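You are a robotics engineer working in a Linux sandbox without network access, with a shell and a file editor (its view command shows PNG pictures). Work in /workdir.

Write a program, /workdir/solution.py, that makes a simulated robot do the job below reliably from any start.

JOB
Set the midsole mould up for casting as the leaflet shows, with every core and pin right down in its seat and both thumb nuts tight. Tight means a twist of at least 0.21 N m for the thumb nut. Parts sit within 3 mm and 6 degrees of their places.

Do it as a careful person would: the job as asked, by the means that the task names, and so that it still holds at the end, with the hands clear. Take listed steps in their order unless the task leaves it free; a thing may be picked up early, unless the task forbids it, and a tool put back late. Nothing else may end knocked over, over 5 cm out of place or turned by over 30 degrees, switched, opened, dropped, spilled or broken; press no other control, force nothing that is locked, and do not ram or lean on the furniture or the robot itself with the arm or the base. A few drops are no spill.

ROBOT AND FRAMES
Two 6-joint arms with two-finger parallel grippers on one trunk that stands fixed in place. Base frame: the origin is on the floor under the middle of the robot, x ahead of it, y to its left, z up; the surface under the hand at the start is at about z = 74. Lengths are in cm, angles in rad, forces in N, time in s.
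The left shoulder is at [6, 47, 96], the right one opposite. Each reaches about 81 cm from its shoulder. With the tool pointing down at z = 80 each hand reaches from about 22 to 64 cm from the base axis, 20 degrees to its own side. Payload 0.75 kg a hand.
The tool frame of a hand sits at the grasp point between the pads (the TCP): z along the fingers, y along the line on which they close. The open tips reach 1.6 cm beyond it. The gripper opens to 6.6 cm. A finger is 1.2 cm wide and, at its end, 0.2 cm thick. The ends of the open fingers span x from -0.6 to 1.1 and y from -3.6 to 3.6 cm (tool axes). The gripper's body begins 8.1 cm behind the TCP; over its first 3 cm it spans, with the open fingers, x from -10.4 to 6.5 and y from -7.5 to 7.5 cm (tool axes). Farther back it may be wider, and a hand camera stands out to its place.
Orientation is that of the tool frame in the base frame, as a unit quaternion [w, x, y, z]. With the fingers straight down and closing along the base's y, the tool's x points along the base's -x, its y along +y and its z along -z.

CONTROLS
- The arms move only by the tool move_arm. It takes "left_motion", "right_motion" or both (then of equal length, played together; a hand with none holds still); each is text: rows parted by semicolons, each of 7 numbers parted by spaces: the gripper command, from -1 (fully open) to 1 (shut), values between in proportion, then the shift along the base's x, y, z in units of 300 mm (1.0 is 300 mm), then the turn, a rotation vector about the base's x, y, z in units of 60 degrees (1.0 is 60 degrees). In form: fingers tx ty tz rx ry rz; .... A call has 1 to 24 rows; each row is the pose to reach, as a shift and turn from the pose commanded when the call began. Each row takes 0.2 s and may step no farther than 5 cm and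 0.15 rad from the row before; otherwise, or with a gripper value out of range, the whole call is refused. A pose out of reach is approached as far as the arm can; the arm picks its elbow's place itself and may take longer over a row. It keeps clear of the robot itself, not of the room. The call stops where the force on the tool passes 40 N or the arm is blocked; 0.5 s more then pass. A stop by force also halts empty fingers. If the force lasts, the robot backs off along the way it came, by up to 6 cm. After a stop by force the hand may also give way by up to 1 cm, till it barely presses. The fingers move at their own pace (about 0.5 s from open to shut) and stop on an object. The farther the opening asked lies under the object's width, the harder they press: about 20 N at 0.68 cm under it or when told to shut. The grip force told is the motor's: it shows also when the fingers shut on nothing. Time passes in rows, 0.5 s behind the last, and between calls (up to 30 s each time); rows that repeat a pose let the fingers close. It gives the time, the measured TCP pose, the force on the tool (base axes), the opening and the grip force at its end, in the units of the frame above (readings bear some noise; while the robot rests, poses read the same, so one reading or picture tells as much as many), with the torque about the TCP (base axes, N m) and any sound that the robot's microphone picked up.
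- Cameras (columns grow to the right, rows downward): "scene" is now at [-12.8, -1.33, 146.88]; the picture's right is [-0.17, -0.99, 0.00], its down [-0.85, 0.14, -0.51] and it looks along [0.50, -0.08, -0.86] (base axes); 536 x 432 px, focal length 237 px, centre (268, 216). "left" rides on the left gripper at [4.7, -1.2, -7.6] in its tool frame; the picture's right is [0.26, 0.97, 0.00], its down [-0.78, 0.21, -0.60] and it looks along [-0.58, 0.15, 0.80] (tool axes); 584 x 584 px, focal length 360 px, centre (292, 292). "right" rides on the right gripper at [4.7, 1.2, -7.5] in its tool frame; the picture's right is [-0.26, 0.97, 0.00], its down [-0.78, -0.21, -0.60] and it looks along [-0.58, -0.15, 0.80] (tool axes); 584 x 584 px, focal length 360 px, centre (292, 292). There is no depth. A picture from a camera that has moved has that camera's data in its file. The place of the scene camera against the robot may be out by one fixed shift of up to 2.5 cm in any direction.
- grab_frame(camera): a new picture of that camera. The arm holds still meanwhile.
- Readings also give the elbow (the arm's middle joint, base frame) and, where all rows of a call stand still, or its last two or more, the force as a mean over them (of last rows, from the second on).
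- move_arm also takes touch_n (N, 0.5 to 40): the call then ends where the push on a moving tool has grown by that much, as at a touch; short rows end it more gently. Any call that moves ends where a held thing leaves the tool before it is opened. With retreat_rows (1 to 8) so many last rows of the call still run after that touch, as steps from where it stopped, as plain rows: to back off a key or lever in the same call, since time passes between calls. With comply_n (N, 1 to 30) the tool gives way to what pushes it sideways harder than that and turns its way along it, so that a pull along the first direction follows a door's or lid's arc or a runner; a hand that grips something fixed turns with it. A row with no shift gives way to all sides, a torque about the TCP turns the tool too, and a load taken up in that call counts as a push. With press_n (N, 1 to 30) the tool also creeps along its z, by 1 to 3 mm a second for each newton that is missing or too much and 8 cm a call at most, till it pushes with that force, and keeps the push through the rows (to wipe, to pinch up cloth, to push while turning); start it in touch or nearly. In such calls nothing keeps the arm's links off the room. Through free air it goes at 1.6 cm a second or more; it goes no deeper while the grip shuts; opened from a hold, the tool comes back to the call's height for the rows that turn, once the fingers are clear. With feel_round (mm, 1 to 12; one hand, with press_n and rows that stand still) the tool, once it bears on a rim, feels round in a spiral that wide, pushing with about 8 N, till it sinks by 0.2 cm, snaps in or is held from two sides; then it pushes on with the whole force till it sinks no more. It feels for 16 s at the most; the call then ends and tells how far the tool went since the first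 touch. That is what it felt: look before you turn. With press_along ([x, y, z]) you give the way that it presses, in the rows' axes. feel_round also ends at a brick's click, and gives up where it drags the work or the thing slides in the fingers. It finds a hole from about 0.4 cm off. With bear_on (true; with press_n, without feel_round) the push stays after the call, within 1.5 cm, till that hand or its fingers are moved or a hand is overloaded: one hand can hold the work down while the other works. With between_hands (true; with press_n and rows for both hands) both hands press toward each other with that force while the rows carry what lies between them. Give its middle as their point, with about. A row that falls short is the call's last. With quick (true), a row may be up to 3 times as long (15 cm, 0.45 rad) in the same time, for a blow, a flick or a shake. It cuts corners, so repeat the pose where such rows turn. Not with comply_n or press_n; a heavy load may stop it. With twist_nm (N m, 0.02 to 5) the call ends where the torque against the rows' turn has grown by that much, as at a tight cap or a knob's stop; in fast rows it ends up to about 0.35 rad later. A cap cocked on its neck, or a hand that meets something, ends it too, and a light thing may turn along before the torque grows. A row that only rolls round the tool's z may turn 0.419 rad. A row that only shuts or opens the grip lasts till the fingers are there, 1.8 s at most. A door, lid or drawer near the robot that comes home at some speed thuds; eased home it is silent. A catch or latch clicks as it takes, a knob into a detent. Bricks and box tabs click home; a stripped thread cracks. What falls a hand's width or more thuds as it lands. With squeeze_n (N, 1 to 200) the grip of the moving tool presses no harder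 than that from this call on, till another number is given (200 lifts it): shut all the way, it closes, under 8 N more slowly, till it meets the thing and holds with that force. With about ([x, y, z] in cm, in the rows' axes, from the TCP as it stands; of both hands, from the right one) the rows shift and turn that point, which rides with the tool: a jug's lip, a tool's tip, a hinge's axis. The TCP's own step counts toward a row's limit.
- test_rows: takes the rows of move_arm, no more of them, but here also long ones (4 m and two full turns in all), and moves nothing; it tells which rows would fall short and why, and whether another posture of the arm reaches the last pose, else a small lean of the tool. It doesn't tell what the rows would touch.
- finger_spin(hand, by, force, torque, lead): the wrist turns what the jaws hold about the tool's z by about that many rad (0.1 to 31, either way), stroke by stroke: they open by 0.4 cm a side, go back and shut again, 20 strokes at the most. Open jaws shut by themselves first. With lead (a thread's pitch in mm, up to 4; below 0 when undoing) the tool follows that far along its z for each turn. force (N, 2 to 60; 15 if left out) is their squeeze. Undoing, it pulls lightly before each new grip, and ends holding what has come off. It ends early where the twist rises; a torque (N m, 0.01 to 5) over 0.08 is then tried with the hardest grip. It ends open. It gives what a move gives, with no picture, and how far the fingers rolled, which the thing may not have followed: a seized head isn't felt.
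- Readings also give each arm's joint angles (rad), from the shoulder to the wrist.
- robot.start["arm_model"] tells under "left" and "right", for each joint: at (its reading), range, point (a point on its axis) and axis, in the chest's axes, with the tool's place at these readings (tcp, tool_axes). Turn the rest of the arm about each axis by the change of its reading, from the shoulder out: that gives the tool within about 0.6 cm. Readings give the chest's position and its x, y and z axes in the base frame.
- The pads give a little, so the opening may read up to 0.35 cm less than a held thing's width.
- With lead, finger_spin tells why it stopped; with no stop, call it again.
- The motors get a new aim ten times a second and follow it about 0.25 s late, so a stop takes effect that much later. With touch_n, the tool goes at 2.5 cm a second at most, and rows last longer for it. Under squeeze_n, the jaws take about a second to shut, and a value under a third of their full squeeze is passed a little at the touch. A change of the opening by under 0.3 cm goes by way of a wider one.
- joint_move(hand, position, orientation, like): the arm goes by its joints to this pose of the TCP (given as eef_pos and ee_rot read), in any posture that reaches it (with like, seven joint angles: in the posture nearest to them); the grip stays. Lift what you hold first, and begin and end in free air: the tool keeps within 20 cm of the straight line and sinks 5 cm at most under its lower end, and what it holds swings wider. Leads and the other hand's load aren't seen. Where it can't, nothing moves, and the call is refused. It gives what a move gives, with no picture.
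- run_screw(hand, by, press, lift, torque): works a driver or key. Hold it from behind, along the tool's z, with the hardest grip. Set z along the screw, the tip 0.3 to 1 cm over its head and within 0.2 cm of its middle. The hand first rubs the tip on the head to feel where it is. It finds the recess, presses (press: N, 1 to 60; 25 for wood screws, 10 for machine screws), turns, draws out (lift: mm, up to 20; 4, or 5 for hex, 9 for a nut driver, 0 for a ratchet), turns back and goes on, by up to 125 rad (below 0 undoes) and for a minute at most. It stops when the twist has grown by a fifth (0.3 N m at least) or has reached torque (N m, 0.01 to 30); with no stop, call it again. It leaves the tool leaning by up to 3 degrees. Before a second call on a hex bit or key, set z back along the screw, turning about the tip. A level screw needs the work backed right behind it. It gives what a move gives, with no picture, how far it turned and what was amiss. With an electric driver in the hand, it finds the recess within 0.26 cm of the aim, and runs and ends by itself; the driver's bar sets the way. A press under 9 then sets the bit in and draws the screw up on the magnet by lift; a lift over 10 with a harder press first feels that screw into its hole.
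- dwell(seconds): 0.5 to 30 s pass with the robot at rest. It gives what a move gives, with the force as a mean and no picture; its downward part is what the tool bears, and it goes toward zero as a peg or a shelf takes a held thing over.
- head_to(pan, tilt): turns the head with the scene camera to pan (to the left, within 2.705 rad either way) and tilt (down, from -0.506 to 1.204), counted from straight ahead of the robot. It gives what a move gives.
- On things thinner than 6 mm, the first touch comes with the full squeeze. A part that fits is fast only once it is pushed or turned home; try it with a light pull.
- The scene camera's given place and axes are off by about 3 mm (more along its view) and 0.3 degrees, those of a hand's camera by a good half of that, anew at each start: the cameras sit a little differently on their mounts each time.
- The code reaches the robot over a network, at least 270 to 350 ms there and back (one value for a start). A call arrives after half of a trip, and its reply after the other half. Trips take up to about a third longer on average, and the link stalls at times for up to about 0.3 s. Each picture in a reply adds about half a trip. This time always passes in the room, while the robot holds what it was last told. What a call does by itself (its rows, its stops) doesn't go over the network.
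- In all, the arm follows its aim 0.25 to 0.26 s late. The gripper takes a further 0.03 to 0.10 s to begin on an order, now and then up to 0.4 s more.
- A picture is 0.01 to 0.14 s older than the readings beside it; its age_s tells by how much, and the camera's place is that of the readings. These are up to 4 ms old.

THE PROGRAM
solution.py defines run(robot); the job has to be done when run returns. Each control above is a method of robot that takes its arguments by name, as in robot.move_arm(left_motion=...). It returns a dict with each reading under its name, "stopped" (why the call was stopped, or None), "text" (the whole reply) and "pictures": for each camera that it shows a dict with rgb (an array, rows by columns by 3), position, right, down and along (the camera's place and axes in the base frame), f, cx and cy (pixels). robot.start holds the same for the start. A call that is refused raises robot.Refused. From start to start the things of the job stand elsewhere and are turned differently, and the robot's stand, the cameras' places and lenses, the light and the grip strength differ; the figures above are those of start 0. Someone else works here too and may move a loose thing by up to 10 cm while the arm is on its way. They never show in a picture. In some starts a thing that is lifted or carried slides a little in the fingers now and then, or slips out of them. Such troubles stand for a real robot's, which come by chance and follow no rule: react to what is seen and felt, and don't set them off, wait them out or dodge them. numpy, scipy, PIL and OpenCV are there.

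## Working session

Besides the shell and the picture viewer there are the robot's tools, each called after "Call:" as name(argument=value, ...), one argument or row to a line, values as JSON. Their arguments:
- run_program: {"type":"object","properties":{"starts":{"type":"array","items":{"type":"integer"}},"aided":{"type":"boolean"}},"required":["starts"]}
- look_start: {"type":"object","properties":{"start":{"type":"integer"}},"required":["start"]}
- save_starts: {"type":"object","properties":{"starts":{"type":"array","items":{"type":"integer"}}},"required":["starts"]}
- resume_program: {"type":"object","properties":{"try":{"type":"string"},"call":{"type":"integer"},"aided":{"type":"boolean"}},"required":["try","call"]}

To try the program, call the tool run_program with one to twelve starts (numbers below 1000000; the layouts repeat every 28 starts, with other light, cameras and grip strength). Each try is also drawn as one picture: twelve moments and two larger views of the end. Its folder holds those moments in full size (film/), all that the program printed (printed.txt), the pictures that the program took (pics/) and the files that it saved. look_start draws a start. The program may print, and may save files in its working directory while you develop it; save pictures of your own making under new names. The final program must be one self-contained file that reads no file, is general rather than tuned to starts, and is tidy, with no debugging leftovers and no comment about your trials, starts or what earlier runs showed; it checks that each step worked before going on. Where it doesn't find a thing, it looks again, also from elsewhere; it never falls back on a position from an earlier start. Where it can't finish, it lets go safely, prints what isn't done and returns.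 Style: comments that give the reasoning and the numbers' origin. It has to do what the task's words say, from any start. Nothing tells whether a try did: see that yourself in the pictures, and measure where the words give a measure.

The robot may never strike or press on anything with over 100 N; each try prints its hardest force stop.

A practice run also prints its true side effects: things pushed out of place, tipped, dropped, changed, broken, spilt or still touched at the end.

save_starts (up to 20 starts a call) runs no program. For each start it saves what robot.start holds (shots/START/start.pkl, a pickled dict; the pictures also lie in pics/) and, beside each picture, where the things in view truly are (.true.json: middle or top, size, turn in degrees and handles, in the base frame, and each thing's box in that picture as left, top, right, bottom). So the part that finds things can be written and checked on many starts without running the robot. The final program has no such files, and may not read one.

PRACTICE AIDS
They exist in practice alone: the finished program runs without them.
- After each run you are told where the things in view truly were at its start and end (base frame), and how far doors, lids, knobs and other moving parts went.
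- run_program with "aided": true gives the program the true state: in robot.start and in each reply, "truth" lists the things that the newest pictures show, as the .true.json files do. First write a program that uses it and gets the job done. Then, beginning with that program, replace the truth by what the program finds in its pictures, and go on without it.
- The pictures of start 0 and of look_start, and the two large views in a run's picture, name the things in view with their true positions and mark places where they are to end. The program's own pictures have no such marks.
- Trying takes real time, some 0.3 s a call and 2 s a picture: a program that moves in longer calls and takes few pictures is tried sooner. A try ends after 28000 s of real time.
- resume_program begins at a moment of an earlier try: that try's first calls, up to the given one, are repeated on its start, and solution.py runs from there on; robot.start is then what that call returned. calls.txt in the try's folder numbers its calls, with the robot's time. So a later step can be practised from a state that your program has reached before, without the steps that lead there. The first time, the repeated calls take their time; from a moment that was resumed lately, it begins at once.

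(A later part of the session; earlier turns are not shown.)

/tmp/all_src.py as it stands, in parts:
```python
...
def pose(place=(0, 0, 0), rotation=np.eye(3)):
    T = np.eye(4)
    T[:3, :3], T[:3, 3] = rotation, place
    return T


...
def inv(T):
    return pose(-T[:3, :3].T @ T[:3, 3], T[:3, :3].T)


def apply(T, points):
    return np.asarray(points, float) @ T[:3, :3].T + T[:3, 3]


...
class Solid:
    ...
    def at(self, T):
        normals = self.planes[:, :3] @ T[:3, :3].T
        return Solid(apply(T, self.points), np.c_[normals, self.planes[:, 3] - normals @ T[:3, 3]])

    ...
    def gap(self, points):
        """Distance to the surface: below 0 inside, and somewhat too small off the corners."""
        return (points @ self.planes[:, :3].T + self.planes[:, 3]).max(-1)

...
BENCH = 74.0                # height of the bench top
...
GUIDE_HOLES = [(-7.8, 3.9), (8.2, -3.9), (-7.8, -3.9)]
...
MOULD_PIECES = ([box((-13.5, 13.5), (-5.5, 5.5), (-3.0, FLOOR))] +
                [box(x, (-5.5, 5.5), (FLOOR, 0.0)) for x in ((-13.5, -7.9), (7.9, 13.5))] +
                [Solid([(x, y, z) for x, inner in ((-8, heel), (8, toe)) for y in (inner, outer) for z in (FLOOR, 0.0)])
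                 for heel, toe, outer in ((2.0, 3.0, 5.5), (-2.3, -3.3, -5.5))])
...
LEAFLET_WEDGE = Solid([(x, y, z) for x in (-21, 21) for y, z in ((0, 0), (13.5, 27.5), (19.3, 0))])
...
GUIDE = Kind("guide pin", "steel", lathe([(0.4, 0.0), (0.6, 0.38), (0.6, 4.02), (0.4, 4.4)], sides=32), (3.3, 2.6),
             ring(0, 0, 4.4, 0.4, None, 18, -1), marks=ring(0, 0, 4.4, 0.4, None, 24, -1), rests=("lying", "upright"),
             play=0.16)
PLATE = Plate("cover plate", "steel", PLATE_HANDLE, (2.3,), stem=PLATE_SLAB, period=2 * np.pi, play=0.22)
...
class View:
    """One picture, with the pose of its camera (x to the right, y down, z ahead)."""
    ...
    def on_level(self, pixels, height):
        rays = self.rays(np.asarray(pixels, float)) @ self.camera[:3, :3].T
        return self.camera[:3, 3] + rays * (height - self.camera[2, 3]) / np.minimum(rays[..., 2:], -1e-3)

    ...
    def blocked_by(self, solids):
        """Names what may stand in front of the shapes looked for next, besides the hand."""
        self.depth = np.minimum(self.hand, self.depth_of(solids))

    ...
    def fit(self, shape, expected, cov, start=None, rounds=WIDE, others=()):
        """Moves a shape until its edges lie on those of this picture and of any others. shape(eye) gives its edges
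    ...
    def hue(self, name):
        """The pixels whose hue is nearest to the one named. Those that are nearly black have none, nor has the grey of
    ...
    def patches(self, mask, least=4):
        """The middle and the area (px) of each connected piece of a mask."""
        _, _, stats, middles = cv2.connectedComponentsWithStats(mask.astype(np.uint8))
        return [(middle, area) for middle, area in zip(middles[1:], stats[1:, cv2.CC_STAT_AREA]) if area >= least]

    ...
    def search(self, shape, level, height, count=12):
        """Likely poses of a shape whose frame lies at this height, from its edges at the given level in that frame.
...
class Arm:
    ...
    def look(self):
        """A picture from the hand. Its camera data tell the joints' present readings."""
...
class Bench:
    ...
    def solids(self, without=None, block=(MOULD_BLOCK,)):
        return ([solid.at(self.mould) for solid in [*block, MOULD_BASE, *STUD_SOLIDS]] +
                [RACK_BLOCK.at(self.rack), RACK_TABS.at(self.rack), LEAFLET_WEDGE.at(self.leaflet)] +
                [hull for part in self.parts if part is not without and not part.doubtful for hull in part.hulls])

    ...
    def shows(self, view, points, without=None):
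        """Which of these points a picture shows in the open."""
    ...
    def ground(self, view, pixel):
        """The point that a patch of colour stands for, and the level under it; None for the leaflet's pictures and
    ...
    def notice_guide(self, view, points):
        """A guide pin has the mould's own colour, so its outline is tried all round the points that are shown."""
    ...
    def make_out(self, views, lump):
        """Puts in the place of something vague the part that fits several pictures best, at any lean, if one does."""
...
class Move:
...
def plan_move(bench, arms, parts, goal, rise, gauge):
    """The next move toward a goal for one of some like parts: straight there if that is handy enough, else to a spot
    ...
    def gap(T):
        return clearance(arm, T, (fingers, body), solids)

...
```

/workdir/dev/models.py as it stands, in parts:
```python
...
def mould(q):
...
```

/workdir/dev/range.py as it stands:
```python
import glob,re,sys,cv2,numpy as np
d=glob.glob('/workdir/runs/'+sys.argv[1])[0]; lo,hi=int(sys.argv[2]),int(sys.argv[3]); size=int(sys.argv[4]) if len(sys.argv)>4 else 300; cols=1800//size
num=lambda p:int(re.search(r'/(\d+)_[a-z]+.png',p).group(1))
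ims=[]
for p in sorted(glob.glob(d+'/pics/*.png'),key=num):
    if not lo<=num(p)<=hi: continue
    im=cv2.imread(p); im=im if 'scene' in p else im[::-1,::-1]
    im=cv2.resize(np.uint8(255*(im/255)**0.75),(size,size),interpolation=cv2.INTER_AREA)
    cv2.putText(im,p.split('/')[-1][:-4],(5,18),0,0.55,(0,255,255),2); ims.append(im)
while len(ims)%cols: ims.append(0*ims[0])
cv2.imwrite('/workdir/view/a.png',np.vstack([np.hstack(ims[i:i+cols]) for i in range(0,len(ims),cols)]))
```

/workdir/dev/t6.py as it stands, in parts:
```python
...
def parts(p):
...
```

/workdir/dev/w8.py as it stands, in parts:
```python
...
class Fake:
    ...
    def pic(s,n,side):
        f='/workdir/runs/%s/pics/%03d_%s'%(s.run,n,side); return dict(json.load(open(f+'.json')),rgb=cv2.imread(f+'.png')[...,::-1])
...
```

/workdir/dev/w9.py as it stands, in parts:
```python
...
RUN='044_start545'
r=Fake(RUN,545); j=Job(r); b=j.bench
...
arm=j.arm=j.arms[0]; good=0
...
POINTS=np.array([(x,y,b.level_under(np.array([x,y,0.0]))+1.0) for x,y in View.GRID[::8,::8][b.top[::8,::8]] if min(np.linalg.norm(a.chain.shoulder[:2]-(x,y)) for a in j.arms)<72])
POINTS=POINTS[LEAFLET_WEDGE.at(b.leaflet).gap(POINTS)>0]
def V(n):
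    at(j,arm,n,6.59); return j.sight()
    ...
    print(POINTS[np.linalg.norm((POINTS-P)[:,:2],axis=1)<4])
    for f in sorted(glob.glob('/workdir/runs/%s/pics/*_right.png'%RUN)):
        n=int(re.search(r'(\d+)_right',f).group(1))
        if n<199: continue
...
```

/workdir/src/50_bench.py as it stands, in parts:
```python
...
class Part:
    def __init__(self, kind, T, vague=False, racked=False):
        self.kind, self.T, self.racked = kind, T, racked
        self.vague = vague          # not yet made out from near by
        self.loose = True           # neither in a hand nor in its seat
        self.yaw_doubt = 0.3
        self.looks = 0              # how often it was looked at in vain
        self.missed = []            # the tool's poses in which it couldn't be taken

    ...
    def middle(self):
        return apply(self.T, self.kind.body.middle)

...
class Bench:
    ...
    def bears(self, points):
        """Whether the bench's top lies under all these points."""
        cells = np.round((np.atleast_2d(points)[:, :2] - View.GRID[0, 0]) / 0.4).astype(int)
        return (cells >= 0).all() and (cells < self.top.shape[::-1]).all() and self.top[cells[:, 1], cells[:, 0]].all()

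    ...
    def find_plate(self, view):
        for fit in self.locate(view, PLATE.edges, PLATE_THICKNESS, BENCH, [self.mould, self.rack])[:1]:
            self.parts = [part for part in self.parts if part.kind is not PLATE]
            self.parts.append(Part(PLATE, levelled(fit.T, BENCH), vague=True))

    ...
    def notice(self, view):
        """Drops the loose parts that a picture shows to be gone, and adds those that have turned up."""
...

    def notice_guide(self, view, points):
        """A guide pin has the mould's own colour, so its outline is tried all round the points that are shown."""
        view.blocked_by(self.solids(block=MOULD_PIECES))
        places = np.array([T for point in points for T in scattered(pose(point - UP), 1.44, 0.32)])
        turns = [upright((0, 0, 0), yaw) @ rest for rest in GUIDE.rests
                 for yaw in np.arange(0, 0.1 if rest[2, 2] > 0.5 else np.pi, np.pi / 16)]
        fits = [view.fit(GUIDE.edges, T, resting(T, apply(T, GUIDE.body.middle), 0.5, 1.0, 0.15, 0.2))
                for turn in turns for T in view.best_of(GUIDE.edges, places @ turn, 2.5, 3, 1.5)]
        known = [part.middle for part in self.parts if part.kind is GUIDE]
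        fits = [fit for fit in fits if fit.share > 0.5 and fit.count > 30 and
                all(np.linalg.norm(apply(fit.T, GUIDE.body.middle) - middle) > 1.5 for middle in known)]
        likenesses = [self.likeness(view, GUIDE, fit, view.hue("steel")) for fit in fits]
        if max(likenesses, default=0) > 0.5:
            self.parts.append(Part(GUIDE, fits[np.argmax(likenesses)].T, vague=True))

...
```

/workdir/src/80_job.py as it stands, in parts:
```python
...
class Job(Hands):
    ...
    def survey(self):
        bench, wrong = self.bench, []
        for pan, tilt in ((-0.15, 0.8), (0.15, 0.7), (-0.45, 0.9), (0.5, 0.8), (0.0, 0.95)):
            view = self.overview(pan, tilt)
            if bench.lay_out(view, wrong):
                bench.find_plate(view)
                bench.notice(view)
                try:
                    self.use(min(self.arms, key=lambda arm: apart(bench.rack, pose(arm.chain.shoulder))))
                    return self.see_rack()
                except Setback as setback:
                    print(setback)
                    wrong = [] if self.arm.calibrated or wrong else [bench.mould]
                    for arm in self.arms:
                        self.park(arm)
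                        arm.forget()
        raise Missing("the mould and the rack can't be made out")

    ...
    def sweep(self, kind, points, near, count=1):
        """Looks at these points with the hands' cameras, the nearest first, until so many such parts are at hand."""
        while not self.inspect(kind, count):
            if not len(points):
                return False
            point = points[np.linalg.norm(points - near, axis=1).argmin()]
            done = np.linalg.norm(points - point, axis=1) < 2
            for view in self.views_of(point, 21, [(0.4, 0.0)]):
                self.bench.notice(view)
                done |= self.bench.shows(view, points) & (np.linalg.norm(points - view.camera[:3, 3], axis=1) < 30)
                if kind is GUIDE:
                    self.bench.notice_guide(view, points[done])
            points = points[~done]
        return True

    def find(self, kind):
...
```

View /workdir/view/a.png

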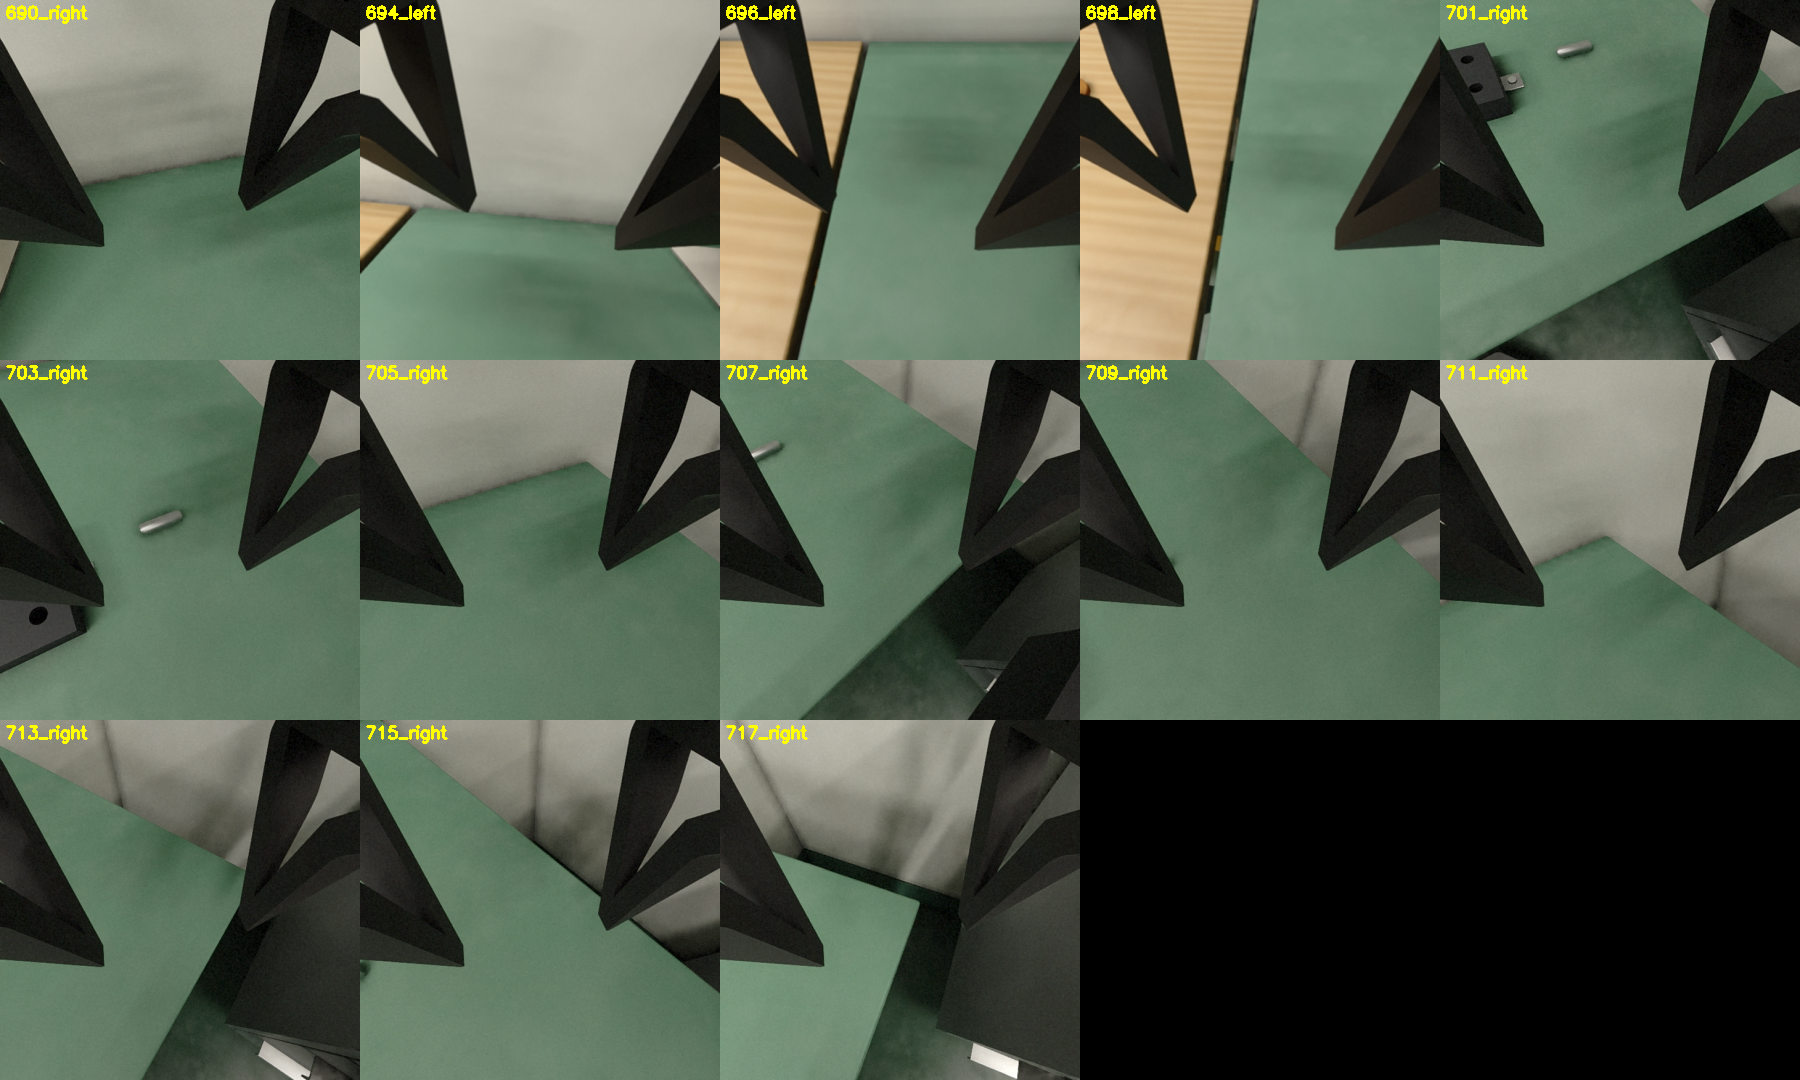

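```bash
cd /workdir; cat > /tmp/t1.py <<'E'
import sys; sys.argv.append('x')
exec(open('/workdir/dev/w9.py').read())
# the patch cue on every right-hand picture after the slip
for f in sorted(glob.glob('/workdir/runs/%s/pics/*_right.png'%RUN)):
    n=int(re.search(r'(\d+)_right',f).group(1))
    if n<199 or 219<n<242 or 460<n<655: continue
    at(j,arm,n,6.59); v=arm.look(); out=[]
    for pixel,area in v.patches(v.hue('steel'),200):
        g=b.ground(v,pixel)
        if g is None: continue
        a=area*(apply(inv(v.camera),g[0])[2]/v.f)**2
        if 1.5<a<12: out.append((g[0].round(1).tolist(),round(float(a),1),round(float(min(s.gap(g[0]) for s in b.solids())),1)))
    if out: print(n,out)
E
cat > /tmp/t2.py <<'E'
import sys; sys.argv.append('x')
exec(open('/workdir/dev/w9.py').read())
v=V(348); done=b.shows(v,POINTS)&(np.linalg.norm(POINTS-v.camera[:3,3],axis=1)<30)&(POINTS[:,0]>57); k=len(b.parts)
b.notice_guide(v,POINTS[done]); print([p.middle for p in b.parts[k:]])
vs=[V(n) for n in (350,352,354)]
W=LEAFLET_WEDGE.at(b.leaflet)
old=b.likeness
def spy(view,kind,fit,mask):
    l=old(view,kind,fit,mask); print('   ',round(fit.share,2),round(2*l-fit.share,2),apply(fit.T,GUIDE.body.middle),round(W.gap(apply(fit.T,GUIDE.points)).min(),2)) if l>0.55 else 0; return l
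b.likeness=spy
if len(b.parts)>k:
    b.make_out(vs,b.parts[-1])
    for p in b.parts[k:]: print('false',p.middle,p.T[:3,2],W.gap(apply(p.T,GUIDE.points)).min(),W.gap(p.middle))
E
(timeout 100 python3 /tmp/t1.py > /tmp/t1.out 2>&1 &) ; timeout 100 python3 /tmp/t2.py | tail -40; sleep 5; cat /tmp/t1.out
```

```text
[47.991 -6.767 77.8  ] -89.99333432166951 [ 48.685 -36.236  76.4  ] [61.831 -8.059 74.   ] -90.23256195290718
8 0.99 357
10 0.99 313
13 0.99 302
rack 0.9757767197358259 123.72848806250273
[array([ 61.847, -22.63 ,  74.912])]
    0.76 0.73 [ 61.388 -22.276  75.1  ] 0.21
    0.6 0.73 [ 61.379 -22.279  75.121] 0.23
    0.53 0.69 [ 61.363 -22.281  75.108] 0.24
    0.56 0.73 [ 61.274 -22.066  75.278] 0.2
    0.51 0.71 [ 61.269 -22.054  75.278] 0.21
    0.78 0.74 [ 61.366 -21.965  75.173] 0.27
    0.58 0.7 [ 61.35  -21.965  75.166] 0.28
    0.42 0.68 [ 61.332 -21.966  75.151] 0.29
    0.63 0.73 [ 61.354 -22.644  75.184] 0.19
    0.65 0.75 [ 61.336 -22.651  75.183] 0.21
    0.44 0.69 [ 61.312 -22.653  75.171] 0.22
    0.76 0.75 [ 61.423 -21.389  75.085] 0.16
    0.6 0.7 [ 61.4   -21.362  75.096] 0.19
    0.43 0.67 [ 61.385 -21.38   75.082] 0.19
    0.73 0.74 [ 61.382 -21.4    75.148] 0.19
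    0.57 0.69 [ 61.362 -21.397  75.149] 0.21
false [ 61.377 -22.282  75.117] [-0.01  -1.     0.011] 0.230775052414657 0.8488443225129281
```

```bash
cd /workdir; sleep 10; cat /tmp/t1.out; pgrep -f t1.py
```

```text
[47.991 -6.767 77.8  ] -89.99333432166951 [ 48.685 -36.236  76.4  ] [61.831 -8.059 74.   ] -90.23256195290718
8 0.99 357
10 0.99 313
13 0.99 302
rack 0.9757767197358259 123.72848806250273
202 [([48.3, -46.4, 75.6], 2.3, 0.9), ([50.7, -53.9, 74.9], 2.0, 6.3)]
204 [([48.0, -47.0, 75.6], 3.3, 0.9)]
207 [([44.9, -29.7, 77.3], 11.9, 0.9), ([50.8, -54.9, 74.9], 3.7, 7.3)]
209 [([44.8, -35.8, 77.3], 11.7, 0.9), ([48.1, -46.7, 75.6], 2.8, 0.9), ([66.5, -75.0, 74.9], 1.8, 27.5), ([76.9, -29.1, 74.9], 3.8, -0.0)]
211 [([48.1, -46.5, 75.6], 2.3, 0.9)]
213 [([48.1, -46.8, 75.6], 2.7, 0.9), ([50.6, -55.3, 74.9], 2.3, 7.8)]
216 [([50.7, -55.3, 74.9], 4.4, 7.8), ([48.2, -47.5, 74.9], 2.8, 0.2), ([51.7, -31.9, 77.3], 4.6, 0.3), ([47.6, -12.9, 75.7], 8.2, -0.9)]
218 [([42.8, -20.4, 78.7], 11.9, 0.9), ([44.7, -26.8, 77.3], 1.7, 0.9), ([47.0, -44.5, 77.3], 1.9, 0.9), ([48.0, -25.0, 75.6], 3.9, 0.9), ([52.1, -20.2, 78.7], 2.2, 0.9)]
251 [([45.0, -21.7, 75.7], 7.8, 0.9), ([36.3, 11.4, 74.9], 3.7, 5.2), ([40.4, 30.8, 74.9], 3.7, 19.8)]
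253 [([47.4, -23.8, 75.6], 2.3, 0.9)]
256 [([47.5, -24.5, 75.6], 3.1, 0.9)]
258 [([47.8, -25.1, 75.6], 2.2, 0.8), ([61.7, -14.1, 74.9], 5.8, 0.5)]
260 [([38.1, -11.5, 74.9], 3.2, 3.4)]
262 [([46.6, -26.7, 77.3], 7.3, 0.8), ([48.6, -25.0, 75.6], 5.1, 0.9), ([45.6, -21.8, 75.7], 10.6, 0.9)]
264 [([61.5, -5.8, 74.9], 4.6, 0.7)]
267 [([61.5, -24.6, 74.9], 5.2, 0.6), ([64.2, -25.7, 74.9], 1.6, -0.9)]
269 [([61.6, -16.6, 74.9], 8.7, 0.5)]
271 [([41.5, 4.0, 74.9], 1.7, 0.1), ([49.1, 3.9, 78.7], 6.6, 0.9), ([26.7, 22.0, 74.9], 3.0, 14.8), ([26.8, 33.8, 74.9], 2.7, 25.1)]
273 [([48.2, -24.8, 75.6], 4.7, 0.9)]
286 [([43.5, -22.5, 75.7], 2.4, 0.9), ([44.7, -29.0, 77.3], 7.2, 0.9), ([48.2, -46.4, 75.6], 2.0, 0.9), ([50.8, -54.2, 74.9], 2.6, 6.7)]
291 [([44.4, -32.5, 77.3], 2.6, 0.9), ([47.9, -46.7, 75.6], 2.8, 0.9)]
293 [([61.6, -19.5, 74.9], 10.2, 0.5)]
318 [([45.5, -21.7, 75.7], 9.2, 0.9), ([36.3, 11.5, 74.9], 3.0, 5.1), ([40.4, 19.9, 74.9], 2.1, 11.2), ([40.6, 30.1, 74.9], 2.7, 19.6)]
321 [([47.4, -23.8, 75.6], 2.2, 0.9)]
323 [([47.5, -24.5, 75.6], 3.0, 0.9)]
325 [([47.9, -25.1, 75.6], 2.7, 0.9), ([61.8, -13.8, 74.9], 4.3, 0.4)]
327 [([41.3, -1.0, 75.7], 9.6, 0.9), ([50.0, -14.0, 77.9], 5.9, 0.1), ([61.8, -15.7, 74.9], 8.1, 0.4)]
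329 [([42.5, 1.2, 75.7], 2.4, -0.0)]
339 [([62.8, -25.5, 74.9], 9.0, -0.5)]
341 [([42.4, -8.0, 75.7], 4.3, 0.1)]
343 [([61.8, -12.2, 74.9], 1.8, 0.4)]
345 [([61.8, -1.4, 74.9], 4.4, 0.4), ([66.0, 12.2, 74.9], 8.5, -0.7)]
348 [([48.6, -21.9, 75.7], 1.7, 0.9), ([38.2, -11.7, 74.9], 2.1, 3.3)]
350 [([63.8, -25.5, 74.9], 2.0, -0.9)]
354 [([53.0, -17.5, 78.7], 6.3, 0.9)]
372 [([52.5, -19.5, 78.7], 7.8, 0.9)]
381 [([45.1, -21.7, 75.7], 8.2, 0.9), ([36.3, 11.3, 74.9], 4.0, 5.2)]
383 [([47.4, -23.8, 75.6], 2.2, 0.9)]
385 [([47.5, -24.6, 75.6], 3.3, 0.9)]
387 [([47.9, -25.1, 75.6], 2.7, 0.9), ([61.8, -13.7, 74.9], 4.6, 0.4), ([29.9, 16.7, 74.9], 7.7, 11.6)]
389 [([48.5, -21.9, 75.7], 1.8, 0.9), ([38.2, -11.9, 74.9], 2.1, 3.3)]
391 [([46.7, -26.8, 77.3], 8.0, 0.7), ([48.6, -25.0, 75.6], 5.1, 0.9), ([45.6, -21.8, 75.7], 10.5, 0.9)]
394 [([43.5, 5.8, 75.7], 11.3, -0.9), ([48.8, 4.3, 78.7], 5.5, 0.6), ([26.8, 22.0, 74.9], 2.8, 14.7), ([26.9, 33.9, 74.9], 2.4, 25.2)]
396 [([48.2, -24.8, 75.6], 4.7, 0.9)]
402 [([44.0, -22.5, 75.7], 2.1, 0.9), ([44.8, -29.2, 77.3], 9.2, 0.9), ([48.1, -46.4, 75.6], 2.0, 0.9), ([50.7, -54.3, 74.9], 2.8, 6.7)]
406 [([44.4, -33.0, 77.3], 3.6, 0.9), ([47.9, -46.7, 75.6], 2.8, 0.9), ([75.6, -28.5, 74.9], 11.6, -0.6)]
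408 [([50.7, -54.7, 74.9], 2.5, 7.2)]
410 [([47.8, -46.7, 75.6], 2.6, 0.9)]
413 [([50.6, -55.2, 74.9], 4.0, 7.7), ([47.4, -47.5, 75.6], 2.4, 0.9)]
415 [([61.8, -19.8, 74.9], 10.0, 0.4)]
437 [([45.5, -21.7, 75.7], 9.1, 0.9), ([36.3, 11.4, 74.9], 3.6, 5.2), ([40.1, 20.1, 74.9], 2.2, 11.4), ([37.6, 23.3, 74.9], 2.4, 14.6)]
439 [([47.4, -23.8, 75.6], 2.1, 0.9)]
442 [([47.5, -24.5, 75.6], 2.9, 0.9)]
444 [([47.9, -25.1, 75.6], 2.5, 0.9), ([61.9, -13.8, 74.9], 4.6, 0.3)]
446 [([50.0, -14.1, 77.9], 6.3, 0.1), ([61.9, -15.8, 74.9], 8.5, 0.3)]
448 [([42.5, 2.5, 75.7], 5.4, -0.0), ([49.0, -6.8, 77.9], 2.7, 0.1)]
450 [([61.7, 7.5, 74.9], 1.5, 0.6)]
454 [([61.8, -24.1, 74.9], 3.7, 0.3)]
456 [([38.1, -11.5, 74.9], 2.7, 3.3)]
661 [([50.7, -55.0, 74.9], 3.4, 7.5), ([82.5, -50.3, 74.9], 4.1, 21.2)]
664 [([43.3, -22.4, 75.7], 3.0, 0.9), ([44.8, -29.0, 77.3], 8.4, 0.9), ([48.1, -46.4, 75.6], 2.1, 0.8), ([50.7, -54.3, 74.9], 2.8, 6.8)]
670 [([41.8, -20.0, 75.7], 4.3, 0.7), ([50.6, -54.9, 74.9], 3.9, 7.4), ([47.5, -24.6, 74.9], 1.7, 0.2)]
680 [([44.4, -33.1, 77.3], 2.3, 0.9), ([47.9, -46.7, 75.6], 2.8, 0.9), ([76.1, -28.6, 74.9], 9.0, -0.5)]
682 [([47.6, -46.6, 74.9], 2.4, 0.2), ([50.6, -54.3, 74.9], 2.7, 6.8)]
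690 [([74.1, -29.1, 74.9], 4.7, -0.0)]
701 [([47.7, -46.7, 74.9], 3.5, 0.2), ([50.6, -54.9, 74.9], 3.8, 7.4)]
703 [([44.5, -41.9, 77.3], 1.7, 0.9), ([50.7, -54.9, 74.9], 3.7, 7.4), ([82.5, -47.1, 74.9], 5.5, 18.0)]
707 [([50.6, -55.4, 74.9], 3.3, 7.9)]
```

```bash
cd /workdir; python3 - <<'E'
import re
p='src/50_bench.py'; s=open(p).read()
old=s[s.index('    def notice_guide('):s.index('        view.blocked_by(self.solids(block=MOULD_PIECES))\n        places = np.array([T for point')]
new='''    def grey_spots(self, view):
        """Where something grey lies by itself on the bench that could be a guide pin, which shows up to 5 cm2."""
        solids, spots = self.solids(), []
        for pixel, area in view.patches(view.hue("steel")):
            point = view.on_level(pixel, BENCH + 1.0)
            if (1.5 < area * (apply(inv(view.camera), point)[2] / view.f) ** 2 < 8 and self.bears(point) and
                    min(solid.gap(point) for solid in solids) > 1.5 and self.shows(view, point[None]).all()):
                spots.append(point)
        return np.reshape(spots, (-1, 3))

    def notice_guide(self, view, points):
        """A guide pin has the mould's own colour, so its outline is tried all round the points given."""
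        if not len(points):
            return
'''
s=s.replace(old,new); open(p,'w').write(s)
p='src/80_job.py'; s=open(p).read()
s=s.replace('''                if kind is GUIDE:
                    self.bench.notice_guide(view, points[done])
''','''                if kind is GUIDE:
                    # A grey spot counts wherever it shows, as the one look that a point gets may miss half the pin.
                    self.bench.notice_guide(view, self.bench.grey_spots(view))
                    self.bench.notice_guide(view, points[done])
''')
s=s.replace('''        bench.notice(view)
        if kind is PLATE:
            bench.find_plate(view)
        elif not self.sweep''','''        bench.notice(view)
        if kind is GUIDE:
            self.sweep(kind, bench.grey_spots(view), near)
        if kind is PLATE:
            bench.find_plate(view)
        elif not self.sweep''')
open(p,'w').write(s)
E
diff -r src old/src043
cat > /tmp/t3.py <<'E'
import sys; sys.argv.append('x')
exec(open('/workdir/dev/w9.py').read())
b.find_plate(View(r.pic(5,'scene')))
for n in (5,245,375,539):
    v=View(r.pic(n,'scene')); print('head',n,b.grey_spots(v).round(1).tolist())
    print('    ',[(v.on_level(p,75).round(1).tolist(),a) for p,a in v.patches(v.hue('steel'),1) if np.linalg.norm(v.on_level(p,75)-(51,-55,75))<6],flush=True)
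for n in (207,213,216,251,260,271,286,318,348,387,394,408,413,661,670,701,703,707):
    v=V(n); k=len(b.parts); t=time.time(); sp=b.grey_spots(v); b.notice_guide(v,sp)
    print(n,sp.round(1).tolist(),[(p.middle.round(1).tolist(),p.T[:3,2].round(2).tolist()) for p in b.parts[k:]],round(time.time()-t,1),flush=True); b.parts=b.parts[:k]
v=V(207); k=len(b.parts); b.notice_guide(v,b.grey_spots(v))
vs=[V(n) for n in (408,410,413)]; b.make_out(vs,b.parts[-1]); print('made out',[(p.middle,p.T[:3,2]) for p in b.parts[k:]],flush=True)
if len(b.parts)>k:
    T=b.mould@pose((*[pl for pl in GUIDE_HOLES if (b.mould@pose((*pl,0)))[1,3]<b.mould[1,3]][0],-1.8))
    m=plan_move(b,j.arms,b.parts[k:],T,3.2,False); print(m and (m.cost,m.final,m.arm.side))
E
timeout 200 python3 /tmp/t3.py
```

```text
diff -r src/50_bench.py old/src043/50_bench.py
220,229d219
<     def grey_spots(self, view):
<         """Where something grey lies by itself on the bench that could be a guide pin, which shows up to 5 cm2."""
<         solids, spots = self.solids(), []
<         for pixel, area in view.patches(view.hue("steel")):
<             point = view.on_level(pixel, BENCH + 1.0)
<             if (1.5 < area * (apply(inv(view.camera), point)[2] / view.f) ** 2 < 8 and self.bears(point) and
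<                     min(solid.gap(point) for solid in solids) > 1.5 and self.shows(view, point[None]).all()):
<                 spots.append(point)
<         return np.reshape(spots, (-1, 3))
< 
231,233c221
<         """A guide pin has the mould's own colour, so its outline is tried all round the points given."""
<         if not len(points):
<             return
---
>         """A guide pin has the mould's own colour, so its outline is tried all round the points that are shown."""
diff -r src/80_job.py old/src043/80_job.py
100,101d99
<                     # A grey spot counts wherever it shows, as the one look that a point gets may miss half the pin.
<                     self.bench.notice_guide(view, self.bench.grey_spots(view))
125,126d122
<         if kind is GUIDE:
<             self.sweep(kind, bench.grey_spots(view), near)
[47.991 -6.767 77.8  ] -89.99333432166951 [ 48.685 -36.236  76.4  ] [61.831 -8.059 74.   ] -90.23256195290718
8 0.99 357
10 0.99 313
13 0.99 302
rack 0.9757767197358259 123.72848806250273
head 5 []
     []
head 245 [[50.9, -55.5, 75.0]]
     [([50.9, -55.5, 75.0], np.int32(18))]
head 375 [[50.9, -55.5, 75.0]]
     [([50.9, -55.5, 75.0], np.int32(18))]
head 539 [[50.9, -55.5, 75.0]]
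     [([50.9, -55.5, 75.0], np.int32(18))]
207 [[50.7, -54.8, 75.0]] [([51.1, -55.4, 74.2], [-0.05, -1.0, -0.08])] 0.5
213 [[50.6, -55.2, 75.0]] [] 0.5
216 [[50.7, -55.2, 75.0]] [([50.7, -56.0, 74.7], [0.0, -1.0, 0.0])] 0.6
251 [[40.4, 20.0, 75.0]] [] 0.6
260 [[40.2, 20.0, 75.0], [40.4, 30.9, 75.0]] [] 0.7
271 [[26.8, 21.9, 75.0]] [] 0.6
286 [] [] 0.1
318 [[40.5, 19.9, 75.0]] [] 0.6
348 [] [] 0.1
387 [] [] 0.1
394 [[26.8, 21.9, 75.0], [27.0, 33.8, 75.0]] [] 0.7
408 [[50.6, -54.6, 75.0]] [([50.9, -55.6, 74.4], [0.1, -0.99, -0.13])] 0.7
413 [[50.5, -55.1, 75.0]] [([50.9, -55.7, 74.4], [-0.01, -1.0, 0.01])] 0.7
661 [[50.7, -55.0, 75.0]] [] 0.6
670 [] [] 0.1
701 [[50.5, -54.9, 75.0]] [([50.6, -55.3, 74.6], [0.38, -0.91, -0.14])] 0.5
703 [[50.7, -54.9, 75.0]] [([50.7, -55.4, 74.6], [-0.02, -1.0, 0.01])] 0.6
707 [[50.5, -55.3, 75.0]] [] 0.6
made out [(array([ 51.021, -55.163,  74.268]), array([-0.084, -0.991,  0.105]))]
(np.float64(8.141013668317235), False, 'right')
```

```bash
cd /workdir; python3 dev/range.py 044_start545 404 470 300
```

```text
(no output)
```

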